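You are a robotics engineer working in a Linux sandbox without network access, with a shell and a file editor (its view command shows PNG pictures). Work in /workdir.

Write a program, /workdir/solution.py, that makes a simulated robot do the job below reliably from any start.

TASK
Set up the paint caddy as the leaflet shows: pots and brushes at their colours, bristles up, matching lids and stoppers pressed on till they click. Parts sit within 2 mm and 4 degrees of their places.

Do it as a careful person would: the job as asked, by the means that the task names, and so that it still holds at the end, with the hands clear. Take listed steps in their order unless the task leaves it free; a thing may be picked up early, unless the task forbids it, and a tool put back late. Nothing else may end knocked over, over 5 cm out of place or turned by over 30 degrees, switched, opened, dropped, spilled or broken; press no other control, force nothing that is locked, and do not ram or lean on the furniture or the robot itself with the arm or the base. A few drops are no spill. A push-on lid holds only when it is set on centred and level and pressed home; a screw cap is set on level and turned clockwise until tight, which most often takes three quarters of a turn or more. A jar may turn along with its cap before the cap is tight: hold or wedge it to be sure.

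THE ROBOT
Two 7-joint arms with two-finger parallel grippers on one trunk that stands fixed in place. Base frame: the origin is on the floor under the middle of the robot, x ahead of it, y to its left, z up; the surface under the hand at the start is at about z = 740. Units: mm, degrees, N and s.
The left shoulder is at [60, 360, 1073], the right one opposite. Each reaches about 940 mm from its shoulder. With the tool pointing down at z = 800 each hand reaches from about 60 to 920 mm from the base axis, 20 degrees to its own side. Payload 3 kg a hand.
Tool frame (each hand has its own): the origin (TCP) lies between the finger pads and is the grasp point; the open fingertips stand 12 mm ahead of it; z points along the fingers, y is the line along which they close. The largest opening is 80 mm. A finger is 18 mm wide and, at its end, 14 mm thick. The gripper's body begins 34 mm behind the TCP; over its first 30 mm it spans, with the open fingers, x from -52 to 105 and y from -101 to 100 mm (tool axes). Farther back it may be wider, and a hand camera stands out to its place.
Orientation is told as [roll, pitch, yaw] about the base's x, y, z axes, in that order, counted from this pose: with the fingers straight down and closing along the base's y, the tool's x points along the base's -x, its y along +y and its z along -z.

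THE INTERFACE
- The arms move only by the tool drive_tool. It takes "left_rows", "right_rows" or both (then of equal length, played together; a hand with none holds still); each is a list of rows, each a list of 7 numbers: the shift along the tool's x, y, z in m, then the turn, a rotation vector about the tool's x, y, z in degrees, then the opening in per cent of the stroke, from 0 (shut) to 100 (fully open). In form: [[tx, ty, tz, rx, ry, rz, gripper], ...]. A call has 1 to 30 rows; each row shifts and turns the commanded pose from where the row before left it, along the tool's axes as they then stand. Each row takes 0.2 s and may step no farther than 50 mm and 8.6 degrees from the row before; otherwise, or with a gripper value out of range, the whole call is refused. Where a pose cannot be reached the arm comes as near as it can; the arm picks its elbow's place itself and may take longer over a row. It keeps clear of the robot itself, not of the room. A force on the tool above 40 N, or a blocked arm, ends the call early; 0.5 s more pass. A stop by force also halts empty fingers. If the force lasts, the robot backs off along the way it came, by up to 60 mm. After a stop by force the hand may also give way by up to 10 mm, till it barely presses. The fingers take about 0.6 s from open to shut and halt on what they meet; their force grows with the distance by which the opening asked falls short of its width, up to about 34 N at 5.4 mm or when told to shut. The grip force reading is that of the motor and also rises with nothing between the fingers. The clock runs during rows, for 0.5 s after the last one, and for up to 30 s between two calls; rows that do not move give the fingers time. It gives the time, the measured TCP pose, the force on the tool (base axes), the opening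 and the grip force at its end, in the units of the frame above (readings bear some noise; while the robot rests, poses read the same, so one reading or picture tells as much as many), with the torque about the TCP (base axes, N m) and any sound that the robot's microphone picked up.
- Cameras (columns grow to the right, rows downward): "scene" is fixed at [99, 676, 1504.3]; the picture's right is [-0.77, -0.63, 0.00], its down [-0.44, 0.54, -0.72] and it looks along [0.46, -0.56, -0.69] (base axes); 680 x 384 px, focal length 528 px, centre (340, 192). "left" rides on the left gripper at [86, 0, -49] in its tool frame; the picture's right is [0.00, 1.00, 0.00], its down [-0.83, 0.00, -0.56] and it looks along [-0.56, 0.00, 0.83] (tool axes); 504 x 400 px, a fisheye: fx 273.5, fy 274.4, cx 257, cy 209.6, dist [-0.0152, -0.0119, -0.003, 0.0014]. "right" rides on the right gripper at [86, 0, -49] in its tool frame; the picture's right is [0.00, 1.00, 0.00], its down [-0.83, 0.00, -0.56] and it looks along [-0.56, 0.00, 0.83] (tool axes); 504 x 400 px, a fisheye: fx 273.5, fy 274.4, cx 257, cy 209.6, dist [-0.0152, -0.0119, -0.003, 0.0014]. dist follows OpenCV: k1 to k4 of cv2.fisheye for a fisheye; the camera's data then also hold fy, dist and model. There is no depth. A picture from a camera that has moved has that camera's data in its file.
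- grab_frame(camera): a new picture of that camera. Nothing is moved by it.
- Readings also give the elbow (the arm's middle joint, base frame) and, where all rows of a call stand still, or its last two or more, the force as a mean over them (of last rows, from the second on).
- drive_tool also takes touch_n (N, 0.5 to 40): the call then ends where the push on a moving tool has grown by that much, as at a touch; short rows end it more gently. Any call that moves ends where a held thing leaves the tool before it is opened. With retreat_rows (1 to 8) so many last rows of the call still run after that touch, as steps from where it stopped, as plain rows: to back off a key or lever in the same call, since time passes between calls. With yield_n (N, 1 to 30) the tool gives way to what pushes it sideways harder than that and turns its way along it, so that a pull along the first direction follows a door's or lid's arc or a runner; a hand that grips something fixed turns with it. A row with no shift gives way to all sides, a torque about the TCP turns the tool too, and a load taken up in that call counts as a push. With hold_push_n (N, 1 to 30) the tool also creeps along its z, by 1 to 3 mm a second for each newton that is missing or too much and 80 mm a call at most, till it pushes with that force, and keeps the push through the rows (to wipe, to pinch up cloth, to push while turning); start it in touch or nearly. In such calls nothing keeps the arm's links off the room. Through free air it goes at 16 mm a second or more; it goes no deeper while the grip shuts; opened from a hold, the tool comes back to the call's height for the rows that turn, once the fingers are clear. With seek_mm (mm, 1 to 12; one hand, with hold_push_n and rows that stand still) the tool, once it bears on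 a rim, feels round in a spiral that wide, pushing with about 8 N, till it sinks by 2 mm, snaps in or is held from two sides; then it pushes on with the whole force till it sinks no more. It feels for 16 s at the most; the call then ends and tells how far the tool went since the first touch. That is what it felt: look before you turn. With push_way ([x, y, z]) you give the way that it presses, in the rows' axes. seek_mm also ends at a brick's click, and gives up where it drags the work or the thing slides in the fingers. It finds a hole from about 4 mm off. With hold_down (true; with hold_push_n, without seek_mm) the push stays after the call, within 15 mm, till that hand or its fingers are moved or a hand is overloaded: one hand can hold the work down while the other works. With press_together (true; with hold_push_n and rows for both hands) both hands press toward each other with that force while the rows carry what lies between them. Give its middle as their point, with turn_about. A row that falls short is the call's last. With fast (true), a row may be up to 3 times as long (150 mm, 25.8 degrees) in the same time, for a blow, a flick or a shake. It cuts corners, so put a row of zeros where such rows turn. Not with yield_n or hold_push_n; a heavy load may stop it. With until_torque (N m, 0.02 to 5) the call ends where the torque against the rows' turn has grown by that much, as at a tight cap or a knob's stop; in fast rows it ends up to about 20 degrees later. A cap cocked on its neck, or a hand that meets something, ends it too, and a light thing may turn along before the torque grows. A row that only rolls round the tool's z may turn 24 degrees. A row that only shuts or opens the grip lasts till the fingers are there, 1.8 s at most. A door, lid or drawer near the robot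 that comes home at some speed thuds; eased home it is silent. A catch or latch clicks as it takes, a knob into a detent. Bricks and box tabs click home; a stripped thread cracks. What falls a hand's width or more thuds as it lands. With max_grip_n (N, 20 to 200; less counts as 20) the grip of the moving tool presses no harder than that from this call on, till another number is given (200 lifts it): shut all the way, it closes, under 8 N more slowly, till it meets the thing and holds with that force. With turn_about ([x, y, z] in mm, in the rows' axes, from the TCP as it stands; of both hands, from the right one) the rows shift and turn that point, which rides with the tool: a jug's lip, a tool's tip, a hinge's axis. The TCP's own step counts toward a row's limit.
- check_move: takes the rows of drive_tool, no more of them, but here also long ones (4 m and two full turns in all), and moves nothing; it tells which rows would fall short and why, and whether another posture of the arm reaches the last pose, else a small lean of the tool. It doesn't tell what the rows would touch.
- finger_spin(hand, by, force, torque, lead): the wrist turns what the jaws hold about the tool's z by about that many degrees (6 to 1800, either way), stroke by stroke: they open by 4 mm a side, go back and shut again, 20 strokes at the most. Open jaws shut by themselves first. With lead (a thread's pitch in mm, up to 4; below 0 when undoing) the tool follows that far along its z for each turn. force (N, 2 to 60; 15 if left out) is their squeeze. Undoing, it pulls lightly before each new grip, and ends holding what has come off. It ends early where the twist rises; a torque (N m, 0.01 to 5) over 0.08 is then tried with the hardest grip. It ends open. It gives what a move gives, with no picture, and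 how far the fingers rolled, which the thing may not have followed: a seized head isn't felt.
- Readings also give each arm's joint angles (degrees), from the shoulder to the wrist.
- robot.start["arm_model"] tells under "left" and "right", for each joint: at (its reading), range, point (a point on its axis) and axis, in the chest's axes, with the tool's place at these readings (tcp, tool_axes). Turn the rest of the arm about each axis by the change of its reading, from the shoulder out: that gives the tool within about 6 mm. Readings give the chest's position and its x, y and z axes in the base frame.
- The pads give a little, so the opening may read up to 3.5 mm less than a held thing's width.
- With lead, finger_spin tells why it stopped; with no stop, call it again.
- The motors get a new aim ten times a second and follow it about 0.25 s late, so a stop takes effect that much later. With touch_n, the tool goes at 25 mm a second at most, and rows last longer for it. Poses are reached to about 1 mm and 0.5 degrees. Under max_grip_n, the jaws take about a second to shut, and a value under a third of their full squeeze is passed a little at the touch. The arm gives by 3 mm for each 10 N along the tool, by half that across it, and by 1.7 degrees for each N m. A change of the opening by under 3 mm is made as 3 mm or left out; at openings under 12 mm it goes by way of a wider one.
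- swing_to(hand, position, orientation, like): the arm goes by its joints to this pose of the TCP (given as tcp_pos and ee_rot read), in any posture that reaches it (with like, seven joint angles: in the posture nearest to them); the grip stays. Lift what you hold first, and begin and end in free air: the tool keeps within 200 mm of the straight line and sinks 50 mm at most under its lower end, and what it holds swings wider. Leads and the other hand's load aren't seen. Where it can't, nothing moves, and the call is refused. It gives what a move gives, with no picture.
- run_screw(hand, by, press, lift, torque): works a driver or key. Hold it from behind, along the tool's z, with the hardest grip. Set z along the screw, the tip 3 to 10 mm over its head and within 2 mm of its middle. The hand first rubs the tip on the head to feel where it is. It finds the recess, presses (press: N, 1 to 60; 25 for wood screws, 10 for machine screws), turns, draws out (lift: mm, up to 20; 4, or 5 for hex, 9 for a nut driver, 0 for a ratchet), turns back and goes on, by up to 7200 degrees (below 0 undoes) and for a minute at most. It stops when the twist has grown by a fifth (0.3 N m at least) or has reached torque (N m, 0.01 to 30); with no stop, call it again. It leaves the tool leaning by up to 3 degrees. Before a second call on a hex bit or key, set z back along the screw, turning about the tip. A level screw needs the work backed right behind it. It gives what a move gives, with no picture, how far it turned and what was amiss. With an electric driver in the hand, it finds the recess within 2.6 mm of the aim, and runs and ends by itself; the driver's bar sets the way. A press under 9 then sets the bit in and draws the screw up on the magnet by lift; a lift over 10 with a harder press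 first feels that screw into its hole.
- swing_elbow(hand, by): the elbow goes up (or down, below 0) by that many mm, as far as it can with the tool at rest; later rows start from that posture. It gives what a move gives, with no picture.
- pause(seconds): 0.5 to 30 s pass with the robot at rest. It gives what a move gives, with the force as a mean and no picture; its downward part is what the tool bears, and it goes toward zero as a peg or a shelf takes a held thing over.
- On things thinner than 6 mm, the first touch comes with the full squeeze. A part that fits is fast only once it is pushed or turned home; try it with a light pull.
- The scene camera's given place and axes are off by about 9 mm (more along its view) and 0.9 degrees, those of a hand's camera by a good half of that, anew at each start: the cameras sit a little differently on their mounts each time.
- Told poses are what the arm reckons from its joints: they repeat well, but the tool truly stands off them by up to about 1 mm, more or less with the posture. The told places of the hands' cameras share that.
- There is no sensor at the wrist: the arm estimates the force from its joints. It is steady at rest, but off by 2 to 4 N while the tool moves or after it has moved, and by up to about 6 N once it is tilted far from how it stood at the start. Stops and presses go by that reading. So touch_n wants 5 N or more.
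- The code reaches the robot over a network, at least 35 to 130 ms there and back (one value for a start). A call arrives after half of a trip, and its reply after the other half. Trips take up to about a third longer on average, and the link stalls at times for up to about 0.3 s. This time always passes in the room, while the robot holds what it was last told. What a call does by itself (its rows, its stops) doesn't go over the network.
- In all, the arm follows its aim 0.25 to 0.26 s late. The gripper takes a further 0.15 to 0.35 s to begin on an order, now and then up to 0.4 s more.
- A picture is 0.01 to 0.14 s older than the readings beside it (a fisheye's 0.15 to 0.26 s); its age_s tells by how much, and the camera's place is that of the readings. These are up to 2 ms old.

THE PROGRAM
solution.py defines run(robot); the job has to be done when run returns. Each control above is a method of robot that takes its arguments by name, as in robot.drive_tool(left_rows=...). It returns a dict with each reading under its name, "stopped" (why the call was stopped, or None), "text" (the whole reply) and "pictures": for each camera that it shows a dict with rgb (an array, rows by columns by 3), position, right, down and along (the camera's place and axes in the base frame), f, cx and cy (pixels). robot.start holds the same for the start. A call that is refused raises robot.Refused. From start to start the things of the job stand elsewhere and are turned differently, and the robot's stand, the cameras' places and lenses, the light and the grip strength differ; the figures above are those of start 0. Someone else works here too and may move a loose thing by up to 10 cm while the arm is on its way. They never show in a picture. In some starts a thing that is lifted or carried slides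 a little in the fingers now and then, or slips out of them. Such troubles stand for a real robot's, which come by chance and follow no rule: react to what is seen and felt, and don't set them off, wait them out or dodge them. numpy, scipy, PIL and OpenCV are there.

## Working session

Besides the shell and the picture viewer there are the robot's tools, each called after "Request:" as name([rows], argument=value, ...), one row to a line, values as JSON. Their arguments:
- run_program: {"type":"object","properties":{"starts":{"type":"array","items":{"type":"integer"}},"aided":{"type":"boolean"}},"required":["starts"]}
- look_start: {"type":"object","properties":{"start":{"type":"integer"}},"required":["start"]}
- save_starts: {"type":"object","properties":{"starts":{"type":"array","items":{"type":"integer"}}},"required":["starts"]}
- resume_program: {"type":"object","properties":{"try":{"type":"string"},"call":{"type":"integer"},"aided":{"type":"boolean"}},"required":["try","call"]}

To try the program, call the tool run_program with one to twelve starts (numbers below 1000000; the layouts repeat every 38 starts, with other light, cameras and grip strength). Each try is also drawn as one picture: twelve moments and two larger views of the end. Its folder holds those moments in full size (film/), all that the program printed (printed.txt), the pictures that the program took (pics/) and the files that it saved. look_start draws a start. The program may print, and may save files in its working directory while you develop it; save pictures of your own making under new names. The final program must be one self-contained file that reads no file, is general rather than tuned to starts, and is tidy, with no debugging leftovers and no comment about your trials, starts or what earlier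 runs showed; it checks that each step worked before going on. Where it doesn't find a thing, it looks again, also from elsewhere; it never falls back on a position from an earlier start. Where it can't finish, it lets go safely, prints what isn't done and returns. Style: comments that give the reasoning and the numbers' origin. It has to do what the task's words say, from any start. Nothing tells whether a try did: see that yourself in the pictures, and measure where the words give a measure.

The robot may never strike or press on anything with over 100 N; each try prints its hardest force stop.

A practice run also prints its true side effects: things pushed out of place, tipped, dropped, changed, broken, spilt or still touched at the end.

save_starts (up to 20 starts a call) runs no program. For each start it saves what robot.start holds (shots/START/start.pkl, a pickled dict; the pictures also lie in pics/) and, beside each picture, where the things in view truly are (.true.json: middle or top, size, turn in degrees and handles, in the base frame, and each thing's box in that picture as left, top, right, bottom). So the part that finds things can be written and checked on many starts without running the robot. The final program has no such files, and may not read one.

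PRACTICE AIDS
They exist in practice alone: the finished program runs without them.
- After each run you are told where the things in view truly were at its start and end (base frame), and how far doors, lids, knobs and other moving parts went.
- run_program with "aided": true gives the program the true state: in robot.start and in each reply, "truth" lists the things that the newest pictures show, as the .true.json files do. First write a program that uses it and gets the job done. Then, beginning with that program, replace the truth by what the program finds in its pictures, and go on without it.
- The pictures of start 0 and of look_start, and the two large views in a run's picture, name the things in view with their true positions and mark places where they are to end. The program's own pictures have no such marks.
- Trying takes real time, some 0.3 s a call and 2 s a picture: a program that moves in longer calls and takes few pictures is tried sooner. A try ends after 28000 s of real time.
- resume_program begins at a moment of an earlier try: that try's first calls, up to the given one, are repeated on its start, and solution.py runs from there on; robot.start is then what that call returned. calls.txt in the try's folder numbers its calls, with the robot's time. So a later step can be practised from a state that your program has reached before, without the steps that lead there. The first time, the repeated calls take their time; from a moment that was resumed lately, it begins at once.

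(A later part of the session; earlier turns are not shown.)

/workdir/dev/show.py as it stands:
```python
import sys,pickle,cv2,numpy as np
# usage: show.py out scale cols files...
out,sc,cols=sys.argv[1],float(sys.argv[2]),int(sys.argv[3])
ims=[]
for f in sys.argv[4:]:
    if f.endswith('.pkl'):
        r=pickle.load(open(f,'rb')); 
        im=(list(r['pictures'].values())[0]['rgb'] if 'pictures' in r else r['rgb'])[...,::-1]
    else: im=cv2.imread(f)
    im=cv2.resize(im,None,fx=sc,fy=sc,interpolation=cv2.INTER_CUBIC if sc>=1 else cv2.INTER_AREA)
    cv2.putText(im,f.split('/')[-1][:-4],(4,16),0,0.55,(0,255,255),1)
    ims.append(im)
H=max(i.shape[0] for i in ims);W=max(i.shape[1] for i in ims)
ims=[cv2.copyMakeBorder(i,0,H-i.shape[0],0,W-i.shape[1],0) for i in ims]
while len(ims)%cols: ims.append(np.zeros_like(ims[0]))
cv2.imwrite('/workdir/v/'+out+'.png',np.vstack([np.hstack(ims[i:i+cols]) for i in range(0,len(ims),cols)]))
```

```bash
cd /workdir && D=runs/008_start1 && python dev/show.py a 1.0 3 $D/cl0.pkl $D/cr1.pkl $D/pothover1.pkl $D/lid_side.pkl $D/lid_under.pkl $D/lidhover1.pkl $D/lidon0.pkl runs/007_start1/stop1.pkl runs/007_start1/br0.pkl && python - <<'E'
import pickle
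s=pickle.load(open('/workdir/shots/1/start.pkl','rb'))
print(s.keys())
import json
print(json.dumps(s['arm_model'],indent=0).replace('\n','')[:3000])
t=json.load(open('/workdir/shots/1/pics/000_left.true.json'))
for x in t['things'][:17]: print(x)
print({k:v for k,v in t.items() if k!='things'})
E
```

```text
dict_keys(['stopped', 'text', 'clock', 'left_tcp_pos', 'left_ee_rot', 'left_force', 'left_wrist_torque', 'left_width', 'left_gripper_force', 'left_joint angles', 'left_elbow', 'right_tcp_pos', 'right_ee_rot', 'right_force', 'right_wrist_torque', 'right_width', 'right_gripper_force', 'right_joint angles', 'right_elbow', 'chest position', 'chest axes', 'pictures', 'arm_model'])
{"left": {"at": [4.32,-3.81,1.88,119.46,0.14,64.35,6.18],"range": [[-164.0,164.0],[-99.0,99.0],[-164.0,164.0],[6.0,174.0],[-164.0,164.0],[-33.0,179.0],[-209.0,119.0]],"point": [[60.0,360.0,0.0],[60.0,360.0,0.0],[39.0,361.6,315.3],[120.9,352.7,320.8],[500.5,311.6,229.0],[500.5,311.6,229.0],[588.0,302.2,122.0]],"axis": [[0.0,0.0,-1.0],[0.0754,0.9972,0.0],[0.0663,-0.005,-0.9978],[0.108,0.9942,0.0022],[-0.8963,0.0964,0.4328],[0.1069,0.9943,-0.0001],[-0.0001,0.0001,1.0]],"slides": [false,false,false,false,false,false,false],"tcp": [588.1,302.2,22.0],"tool_axes": [[-1.0,-0.0007,-0.0001],[-0.0007,1.0,-0.0001],[0.0001,-0.0001,-1.0]]},"right": {"at": [6.52,0.1,4.46,128.81,-0.02,51.11,11.0],"range": [[-164.0,164.0],[-99.0,99.0],[-164.0,164.0],[6.0,174.0],[-164.0,164.0],[-33.0,179.0],[-209.0,119.0]],"point": [[60.0,-360.0,0.0],[60.0,-360.0,0.0],[60.6,-359.9,316.0],[141.5,-344.2,315.9],[485.7,-277.4,138.9],[485.7,-277.4,138.9],[572.1,-260.6,31.8]],"axis": [[0.0,0.0,1.0],[-0.1135,0.9935,0.0],[0.0017,0.0002,1.0],[-0.1905,0.9817,0.0001],[0.7639,0.1483,-0.6281],[-0.1907,0.9816,-0.0001],[-0.0003,-0.0002,-1.0]],"slides":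 [false,false,false,false,false,false,false],"tcp": [572.1,-260.7,-68.2],"tool_axes": [[-1.0,0.0,0.0003],[0.0,1.0,-0.0002],[-0.0003,-0.0002,-1.0]]}}
{'name': 'paint caddy', 'centre': [580.0, 105.0, 761.0], 'size': [310.0, 120.0, 30.0], 'yaw': -90.0, 'tilt': 0, 'foot_top_z': [746.0, 776.0], 'box': [34, 65, 231, 164]}
{'name': 'non-spill pot', 'centre': [655.0, 327.0, 775.0], 'size': [52.0, 52.0, 58.0], 'yaw': -90.0, 'tilt': 0, 'foot_top_z': [746.0, 804.0], 'box': [256, 137, 294, 184]}
{'name': 'chubby brush', 'centre': [739.0, 128.0, 764.0], 'size': [13.0, 13.0, 143.0], 'yaw': -90.0, 'tilt': 90, 'foot_top_z': [758.0, 771.0], 'box': [144, 165, 166, 238]}
{'name': 'non-spill pot', 'centre': [525.0, 342.0, 775.0], 'size': [52.0, 52.0, 58.0], 'yaw': -123.0, 'tilt': 0, 'foot_top_z': [746.0, 804.0], 'box': [266, 50, 312, 93]}
{'name': 'chubby brush', 'centre': [739.0, 36.0, 764.0], 'size': [13.0, 13.0, 143.0], 'yaw': -90.0, 'tilt': 90, 'foot_top_z': [758.0, 771.0], 'box': [98, 167, 124, 236]}
{'name': 'non-spill pot', 'centre': [720.0, 408.0, 775.0], 'size': [52.0, 52.0, 58.0], 'yaw': -48.0, 'tilt': 0, 'foot_top_z': [746.0, 804.0], 'box': [306, 175, 343, 221]}
{'name': 'chubby brush', 'centre': [739.0, 82.0, 764.0], 'size': [13.0, 13.0, 143.0], 'yaw': -90.0, 'tilt': 90, 'foot_top_z': [758.0, 771.0], 'box': [119, 166, 144, 237]}
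{'name': 'non-spill pot', 'centre': [616.0, 429.0, 775.0], 'size': [52.0, 52.0, 58.0], 'yaw': 115.0, 'tilt': 0, 'foot_top_z': [746.0, 804.0], 'box': [323, 114, 369, 161]}
{'name': 'chubby brush', 'centre': [739.0, 174.0, 764.0], 'size': [13.0, 13.0, 143.0], 'yaw': -90.0, 'tilt': 90, 'foot_top_z': [758.0, 771.0], 'box': [170, 164, 190, 238]}
{'name': 'funnel lid', 'centre': [545.0, -223.0, 753.0], 'size': [58.0, 58.0, 15.0], 'yaw': -115.0, 'tilt': 0, 'foot_top_z': [746.0, 761.0], 'box': [-9, 105, 17, 142]}
{'name': 'pot stopper', 'centre': [741.0, -85.0, 758.0], 'size': [27.0, 27.0, 24.0], 'yaw': 85.0, 'tilt': 0, 'foot_top_z': [746.0, 770.0], 'box': [61, 197, 72, 211]}
{'name': 'funnel lid', 'centre': [708.0, -257.0, 753.0], 'size': [58.0, 58.0, 15.0], 'yaw': -88.0, 'tilt': 12, 'foot_top_z': [740.0, 767.0], 'box': [7, 178, 25, 204]}
{'name': 'pot stopper', 'centre': [806.0, -19.0, 758.0], 'size': [27.0, 27.0, 24.0], 'yaw': -29.0, 'tilt': 0, 'foot_top_z': [746.0, 770.0], 'box': [94, 224, 106, 238]}
{'name': 'funnel lid', 'centre': [539.0, -105.0, 753.0], 'size': [58.0, 58.0, 15.0], 'yaw': 117.0, 'tilt': 0, 'foot_top_z': [746.0, 761.0], 'box': [19, 89, 51, 131]}
{'name': 'pot stopper', 'centre': [798.0, 266.0, 758.0], 'size': [27.0, 27.0, 24.0], 'yaw': 53.0, 'tilt': 0, 'foot_top_z': [746.0, 770.0], 'box': [229, 223, 244, 238]}
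{'name': 'funnel lid', 'centre': [655.0, -117.0, 753.0], 'size': [58.0, 58.0, 15.0], 'yaw': 0.0, 'tilt': 0, 'foot_top_z': [746.0, 761.0], 'box': [31, 149, 58, 182]}
{'time_s': 0.0}
```

View /workdir/v/a.png

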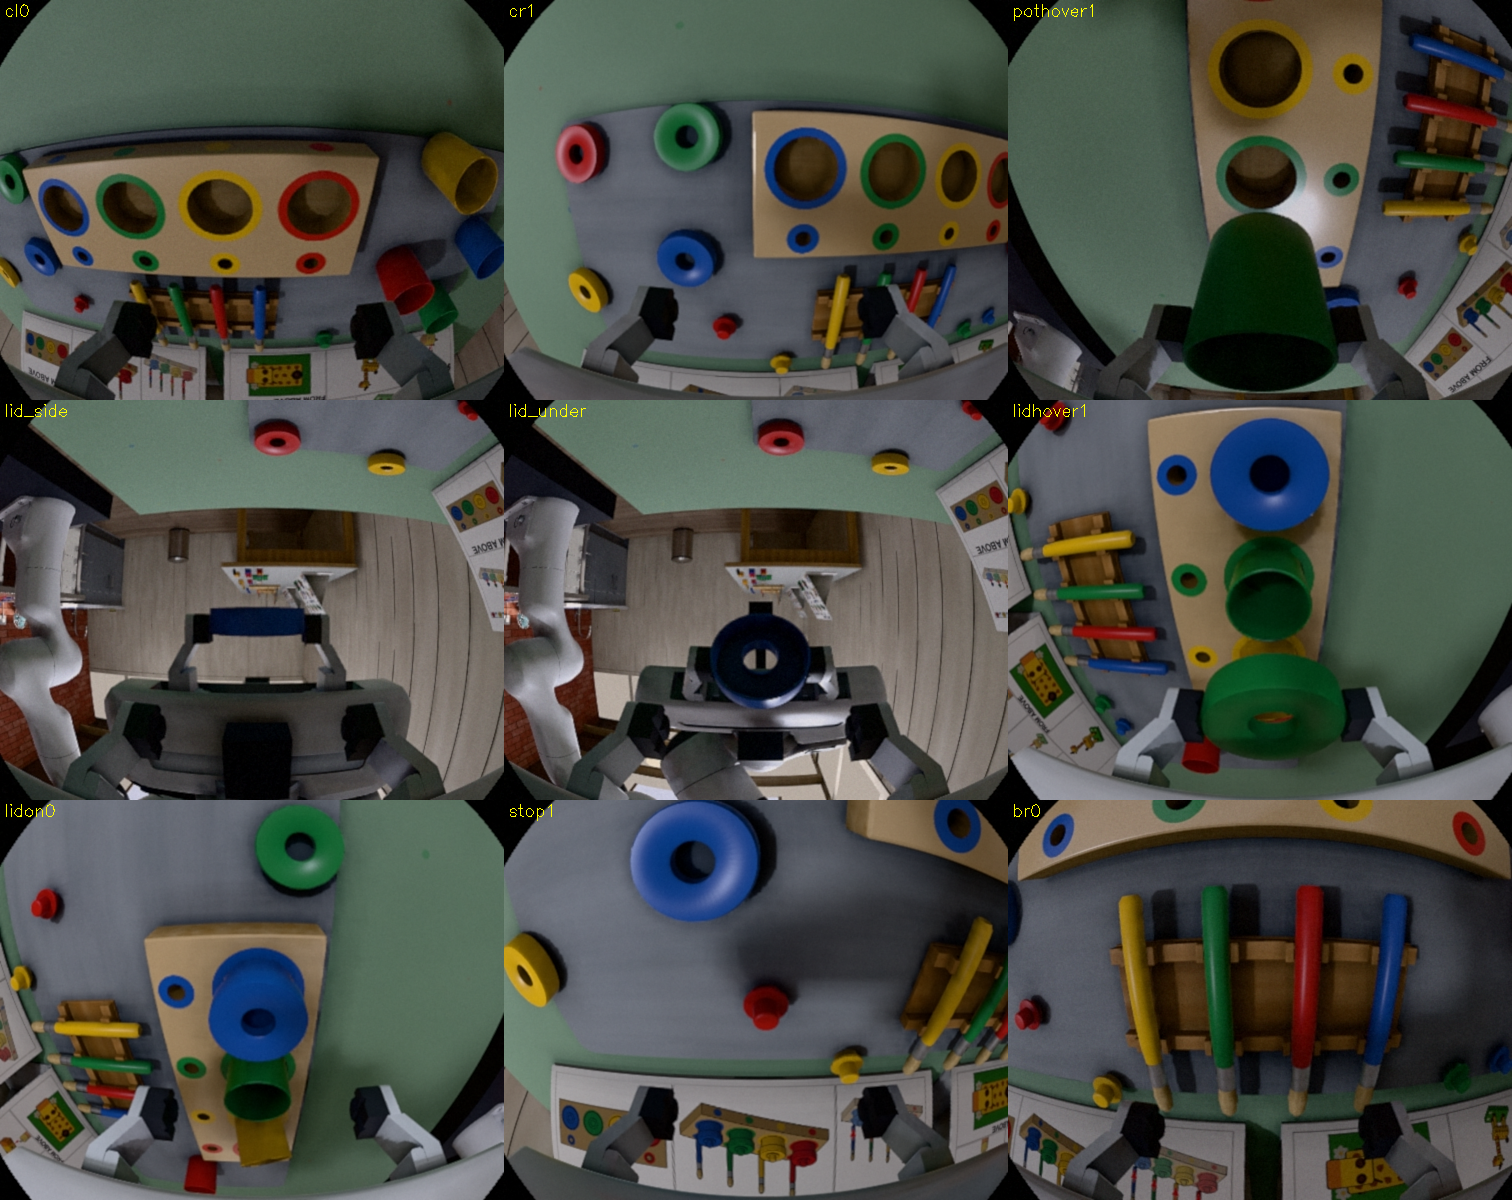

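View /workdir/start0/pics/000_scene.png

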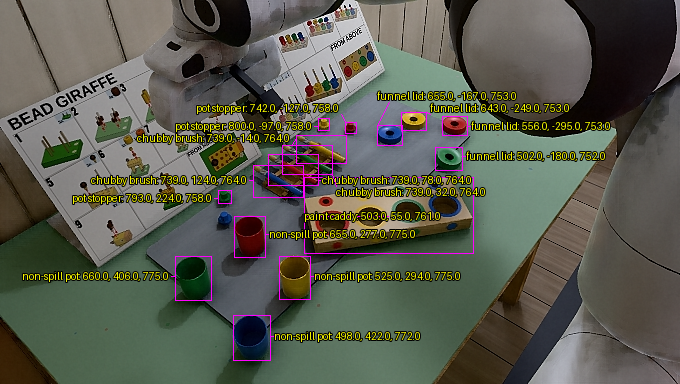

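```bash
cd /workdir && python - <<'E'
import pickle,numpy as np
np.set_printoptions(suppress=True,precision=0,linewidth=200)
for r in ('008_start1','007_start1'):
    L=pickle.load(open(f'runs/{r}/log.pk','rb'))
    last={}
    for s in L:
        for h in ('left','right'):
            q=np.array(s[h+'_joint angles'])
            if h not in last or np.abs(q-last[h]).max()>25:
                print(h[0],np.array(s[h+'_tcp_pos']),np.array(s[h+'_ee_rot']),q,np.array(s[h+'_force'])); last[h]=q
    print()
print(L[5]['text'])
E
cat runs/008_start1/printed.txt | tail -40
```

```text
l [ 588.  302. 1095.] [0. 0. 0.] [  4.  -4.   2. 119.   0.  64.   6.] [-0.  1.  0.]
r [ 399. -480. 1000.] [0. 0. 0.] [ -8. -28. -12. 158.  -7.  50. -14.] [-0. -2. -1.]
l [540. 170. 900.] [0. 0. 0.] [ 12.  10.   9. 134.  -3.  36.  24.] [-2.  1.  1.]
l [600.  19. 900.] [ 0. 15.  0.] [20. 34. 13. 94.  0. 65. 31.] [-4. -1.  3.]
l [470.  90. 930.] [ -0. -15.  -0.] [ 24.   0.   9. 146. -21.  22.  52.] [-2.  2.  1.]
l [580. 100. 890.] [ -0.   0. -90.] [  9.  21.  18. 120. -10.  40. -57.] [-2. -0.  1.]
l [560.  90. 889.] [   0.   15. -170.] [   5.   18.   23.  130.  -37.   26. -111.] [-3.  0.  2.]
l [590. 100. 880.] [-0. 22.  0.] [ 18.  32.   6. 100.   6.  68.  21.] [-2.  1.  1.]
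l [ 399.  480. 1000.] [0. 0. 0.] [ -6. -29. -14. 158.  -9.  51. -13.] [-2.  2.  2.]
r [540.  40. 900.] [0. 0. 0.] [ 24.  26.  17. 110. -10.  45.  47.] [-1. -1. -0.]
r [580.  99. 891.] [ 0. -0. 90.] [ 17.  41.  30.  91. -24.  54. -35.] [ 1.  1. -1.]
r [560.  89. 890.] [  0.  15. 170.] [ 11.  37.  37. 103. -49.  46. -95.] [-0. -0. -2.]
r [590. 100. 880.] [-0. 22.  0.] [27. 53. 17. 65. -0. 80. 39.] [ 0.  0. -1.]
r [ 400. -481. 1000.] [-0. -0.  0.] [-12. -28.  -8. 158.  -5.  50. -16.] [ 0. -0. -1.]
l [616. 429. 899.] [0. 0. 0.] [  2.  16. -10. 125.   4.  39. -10.] [-2.  1.  2.]
l [520. 100. 980.] [ -0.   0. -90.] [ 19.   3.  11. 129.  -1.  48. -60.] [-1.  0.  2.]
r [ 520.   23. 1004.] [ -0. -56.  90.] [  38.    8.   -7.  128.   84.   46. -123.] [ 0.  0. -4.]
l [ 521.  101. 1000.] [ -0. -52. -90.] [  12.    0.    6.  136.   71.   52. -124.] [-1.  1.  2.]
r [ 399. -481. 1000.] [ 0. -0. -0.] [-12. -28.  -8. 158.  -5.  50. -16.] [ 0.  1. -2.]
l [520. 100. 980.] [-0. -0. -0.] [ 18.   3.  11. 129.  -1.  47.  30.] [-2.  0.  2.]
l [564.  -8. 900.] [ -0.  -0. -90.] [ 17.  27.  21. 110. -13.  46. -45.] [-2.  1.  1.]
l [721. 408. 899.] [-0.  0. -0.] [ -1.  31.  -4. 100.   3.  48.  -6.] [-1.  0.  2.]
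l [566.  67. 900.] [ -0.  -0. -90.] [ 11.  21.  19. 119. -10.  42. -53.] [-2.  1.  0.]
l [524. 342. 899.] [-0. -0.  0.] [  0.   3.   2. 144.   0.  33.   2.] [-3. -0.  1.]
l [568. 144. 900.] [  0.  -0. -90.] [  6.  16.  17. 127.  -7.  38. -62.] [-2. -1.  1.]
l [ 401.  479. 1002.] [0. 0. 0.] [-19. -28.   0. 158.  -0.  50. -19.] [-1. -1.  1.]
r [ 655. -119.  901.] [ 0. -0. -0.] [ 12.  28.  11. 106.  -8.  46.  27.] [-0.  0. -2.]
r [ 520. -102.  980.] [-0.  0. 90.] [  3.   4.  27. 129.  -2.  48. -58.] [-0.  0.  0.]
l [ 519.  -25. 1014.] [  0. -56. -90.] [  30.    7.    2.  127.   82.   45. -121.] [1. 3. 1.]
r [ 520. -102. 1000.] [ -0. -52.  90.] [  -3.    0.   21.  137.   72.   52. -124.] [-0.  1. -1.]
l [ 401.  480. 1002.] [ 0.  0. -0.] [-18. -28.  -2. 158.  -2.  50. -18.] [-2. -0.  2.]
r [ 520. -102.  980.] [-0. -0. -0.] [  4.   4.  26. 129.  -2.  48.  31.] [-2. -2. -2.]
r [564. -10. 891.] [-0.  0. 90.] [  2.  30.  35. 112. -24.  45. -39.] [-1. -1. -1.]

l [ 349.  549. 1049.] [-0. -0.  0.] [-14. -37. -19. 155. -13.  61. -23.] [-2.  1.  2.]
r [ 572. -261. 1005.] [0. 0. 0.] [  6.   0.   4. 129.   0.  51.  11.] [ 0. -2. -2.]
r [554. 105. 893.] [-0.  0. -0.] [ 32.  35.  14.  96. -10.  50.  50.] [-0.  0. -1.]
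r [605. 106. 894.] [-0. 25.  0.] [28. 60. 17. 51.  0. 90. 39.] [-1.  0. -2.]
r [583. 112. 887.] [-0. 15. 60.] [ 30.  51.  20.  69. -20.  78.  -8.] [-1.  0. -0.]
r [592.  83. 893.] [  0.   0. 120.] [ 13.  42.  32.  92. -26.  54. -66.] [ 0.  0. -0.]
r [554. 105. 893.] [   0.   25. -180.] [ 17.  34.  31. 107. -60.  38. -92.] [-1. -1. -2.]
r [583. 103. 896.] [ -0.  15. -40.] [27. 40. 14. 87.  7. 57. 75.] [ 1.  0. -2.]
r [616. 106. 824.] [ 0. 25.  0.] [28. 70. 18. 43. -2. 88. 38.] [-1.  0.  0.]
r [ 643. -117.  830.] [  0. -10.   0.] [ 15.  32.   7. 116. -18.  24.  36.] [-2. -0. -1.]
r [ 643. -147.  842.] [  0. -15.  70.] [-19.  36.  37. 118. -18.  25. -43.] [ 0.  1. -2.]
r [764. -84. 807.] [0. 5. 0.] [ 14.  62.  12.  61. -10.  63.  25.] [ 0. -0. -1.]
r [730. -85. 833.] [  0. -10.   0.] [ 16.  44.   8.  92. -16.  36.  33.] [ 1. -1. -0.]
r [ 729. -115.  845.] [  0. -15.  70.] [-11.  48.  34.  95. -20.  36. -43.] [ 1.  0. -2.]
r [ 600. -100.  901.] [ 0. -0. -0.] [  7.  23.  20. 116. -11.  42.  33.] [-0. -0. -2.]
r [ 350. -550. 1051.] [ 0. -0.  0.] [-24. -36.  -9. 155.  -6.  60. -29.] [ 0.  0. -1.]
l [553. 105. 892.] [0. 0. 0.] [ 15.  17.  12. 126.  -6.  38.  31.] [-2.  1.  2.]
l [606. 105. 893.] [-0. 25.  0.] [11. 35. 13. 93.  2. 75. 23.] [-2.  1.  2.]
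l [584.  98. 886.] [  0.  15. -60.] [ 12.  28.  18. 108. -19.  60. -20.] [-0.  0.  3.]
l [593. 128. 892.] [  -0.    0. -120.] [ -6.  23.  30. 120. -17.  41. -85.] [-1.  0.  2.]
l [554. 105. 893.] [ -0.  25. 180.] [  1.  15.  23. 134. -64.  17. -99.] [-2.  1.  0.]
l [580. 109. 895.] [-7. 11. 38.] [ 11.  20.  13. 122.  13.  40.  51.] [-2.  2.  3.]
l [617. 105. 824.] [ 0. 25. -0.] [10. 44. 14. 90. -1. 70. 23.] [-3.  1.  1.]
l [515. 343. 877.] [ 0. -0.  0.] [ -8.   5.  10. 146.  -2.  29.   4.] [-1. -1.  2.]
l [488. 406. 879.] [  0. -25. -60.] [ -20.    1.   12.  152.   55.   29. -118.] [-0.  2.  2.]
l [753. 106. 837.] [ 0. 10.  0.] [21. 57. -3. 62.  6. 70. 17.] [-1. -1.  1.]
l [741.  91. 838.] [  0.  10. -80.] [ 20.  52.   5.  72. -14.  62. -49.] [-1.  0.  1.]
l [519. 171. 980.] [-0. -0.  0.] [ 24.  -2.  -1. 135.  -0.  46.  23.] [-2.  0.  2.]
r [ 518.  -70. 1073.] [  0. -56.  90.] [  31.   -6.  -10.  134.   70.   54. -116.] [ 1. -0. -3.]
l [520. 170. 980.] [ -0.   0. -45.] [ 24.  -2.  -2. 135.   0.  47. -23.] [-2.  1.  1.]
l [520. 170. 980.] [ -0.   0. -90.] [ 24.  -2.  -2. 135.  -0.  47. -68.] [-2.  3.  1.]
l [519. 170. 980.] [  -0.    0. -135.] [  24.   -2.   -2.  135.   -0.   47. -112.] [-0.  1.  2.]
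l [519. 170. 980.] [  -0.    0. -179.] [  25.   -2.   -2.  135.   -0.   46. -156.] [-3. -1.  2.]
l [520. 170. 980.] [ 0.  0. 45.] [ 20.  -2.   3. 135.   0.  47.  68.] [-1.  2.  3.]
l [520. 170. 980.] [ 0. -0. 90.] [ 19.  -2.   4. 135.  -0.  47. 113.] [-2.  0.  3.]
l [ 519.   30. 1020.] [ 0. -0. 90.] [ 88.  10. -54. 118.  10.  56. 119.] [-1.  1.  2.]
l [ 519.   60. 1020.] [-0. -0.  0.] [ 77.   4. -45. 122.   4.  54.  30.] [-2. -1.  1.]

clock: 13.9
left_tcp_pos: [349.6, 549.4, 1050.0]
left_ee_rot: [0.0, 0.0, 0.0]
left_force: [-1.4, 0.9, 2.2]
left_wrist_torque: [-0.05, -0.08, -0.07]
left_width: 80.0
left_gripper_force: 0.0
left_joint angles: [-13.6, -37.2, -18.8, 155.2, -12.8, 61.1, -22.4]
left_elbow: [-71.1, 355.2, 1372.1]
right_tcp_pos: [554.5, 105.0, 893.0]
right_ee_rot: [0.0, 25.0, -179.9]
right_force: [-0.9, -0.6, -1.7]
right_wrist_torque: [0.2, -0.31, -0.06]
right_width: 80.0
right_gripper_force: 0.1
right_joint angles: [17.1, 34.1, 30.6, 106.8, -60.0, 38.3, -92.3]
right_elbow: [273.1, -250.0, 1294.9]
right joints allow a turn about the tool's z of: [280.0, -120.0]
chest position: [0.0, -0.3, 1072.9]
chest axes: [[1.0, 0.0, 0.0], [0.0, 1.0, 0.0001], [0.0, -0.0001, 1.0]]
press 20
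    [565.8  -9.5 820.3] [-2.9, -2.8, 19.7] 57.0 [] ["right joints allow a turn about the tool's z of"]
press 30
    [565.6  -8.3 810.3] [-3.1, 1.1, 20.0] 57.3 ['heard: snap'] ["right joints allow a turn about the tool's z of", 'heard']
   TRUE funnel lid [566.0, -9.0, 807.0] 0 [800.0, 815.0]
right grip 95 76.4 0.0 None
r [564  -9 890] at [563.1 -10.7 880.4] [-0.2  0.2  0.2] F [0.3, -0.7, -1.1] w 76.4  169.4
   TRUE funnel lid [566.0, -9.0, 808.0] 0 [800.0, 815.0]
r [ 539 -105  900] at [ 538.4 -106.9  890.1] [-0.1 -0.1  0.1] F [-1.6, -0.8, -0.7] w 76.4  171.1
r [ 539 -105  761] at [ 538.7 -107.7  758.1] [-0.1 -0.1  0.2] F [0.0, -0.7, -1.3] w 76.4 stopped in row 8 (right hand): the force on the tool passed its limit at 86 N (the reading 173.1
   >> ['stops so far: 1, the hardest at 86 N', 'stopped in row 8 (right hand): the force on the tool passed its limit at 86 N (the readings are from after the stop); the commanded pose is now the measured one']
right grip 0 56.6 33.6 None
   >> ['stops so far: 1, the hardest at 86 N']
   >> ['stops so far: 1, the hardest at 86 N']
   >> ['stops so far: 1, the hardest at 86 N']
r [564  69 805] at [565.1  70.4 824.4] [0. 0. 0.] F [-0.5, -1.4, 0.6] w 56.4 stopped in row 5 (right hand): the force on the tool changed by as much as was asked; the  181.6
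   >> ['stops so far: 1, the hardest at 86 N', "stopped in row 5 (right hand): the force on the tool changed by as much as was asked; the commanded pose now lies on the row's line, as far along as the tool got"]
   TRUE funnel lid [565.0, 73.0, 820.0] 1 [811.0, 828.0]
press 10
    [564.9  70.7 824.1] [-2.2, -2.1, 9.7] 56.4 ['stops so far: 1, the hardest at 86 N'] ["right joints allow a turn about the tool's z of", 'stops so far']
press 20
    [566.2  71.4 823.2] [-2.5, -1.3, 19.8] 56.4 ['stops so far: 1, the hardest at 86 N'] ["right joints allow a turn about the tool's z of", 'stops so far']
press 30
    [565.7  73.4 816.9] [-4.9, 1.0, 29.9] 56.4 ['stops so far: 1, the hardest at 86 N'] ["right joints allow a turn about the tool's z of", 'stops so far']
   TRUE funnel lid [566.0, 76.0, 815.0] 26 [791.0, 839.0]
right grip 95 76.4 0.0 None
r [564  67 890] at [563.6  63.9 873.7] [-0.4  0.8 -0. ] F [-1.8, 0.3, -1.9] w 76.4  192.9
   >> ['stops so far: 1, the hardest at 86 N']
Traceback (most recent call last):
  File "solution.py", line 97, in run
    b.grip('right',95); b.move('right',[564,hy,890],Y); b.snap('right',f'lidon{i}'); b.tr('lid',[564,hy,810])
                        ~~~~~~^^^^^^^^^^^^^^^^^^^^^^^^
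  File "solution.py", line 47, in move
    if must and not k and (np.linalg.norm(q-p)>15 or np.linalg.norm(e)>8): raise RuntimeError('short')
                                                                           ^^^^^^^^^^^^^^^^^^^^^^^^^^^
RuntimeError: short
```

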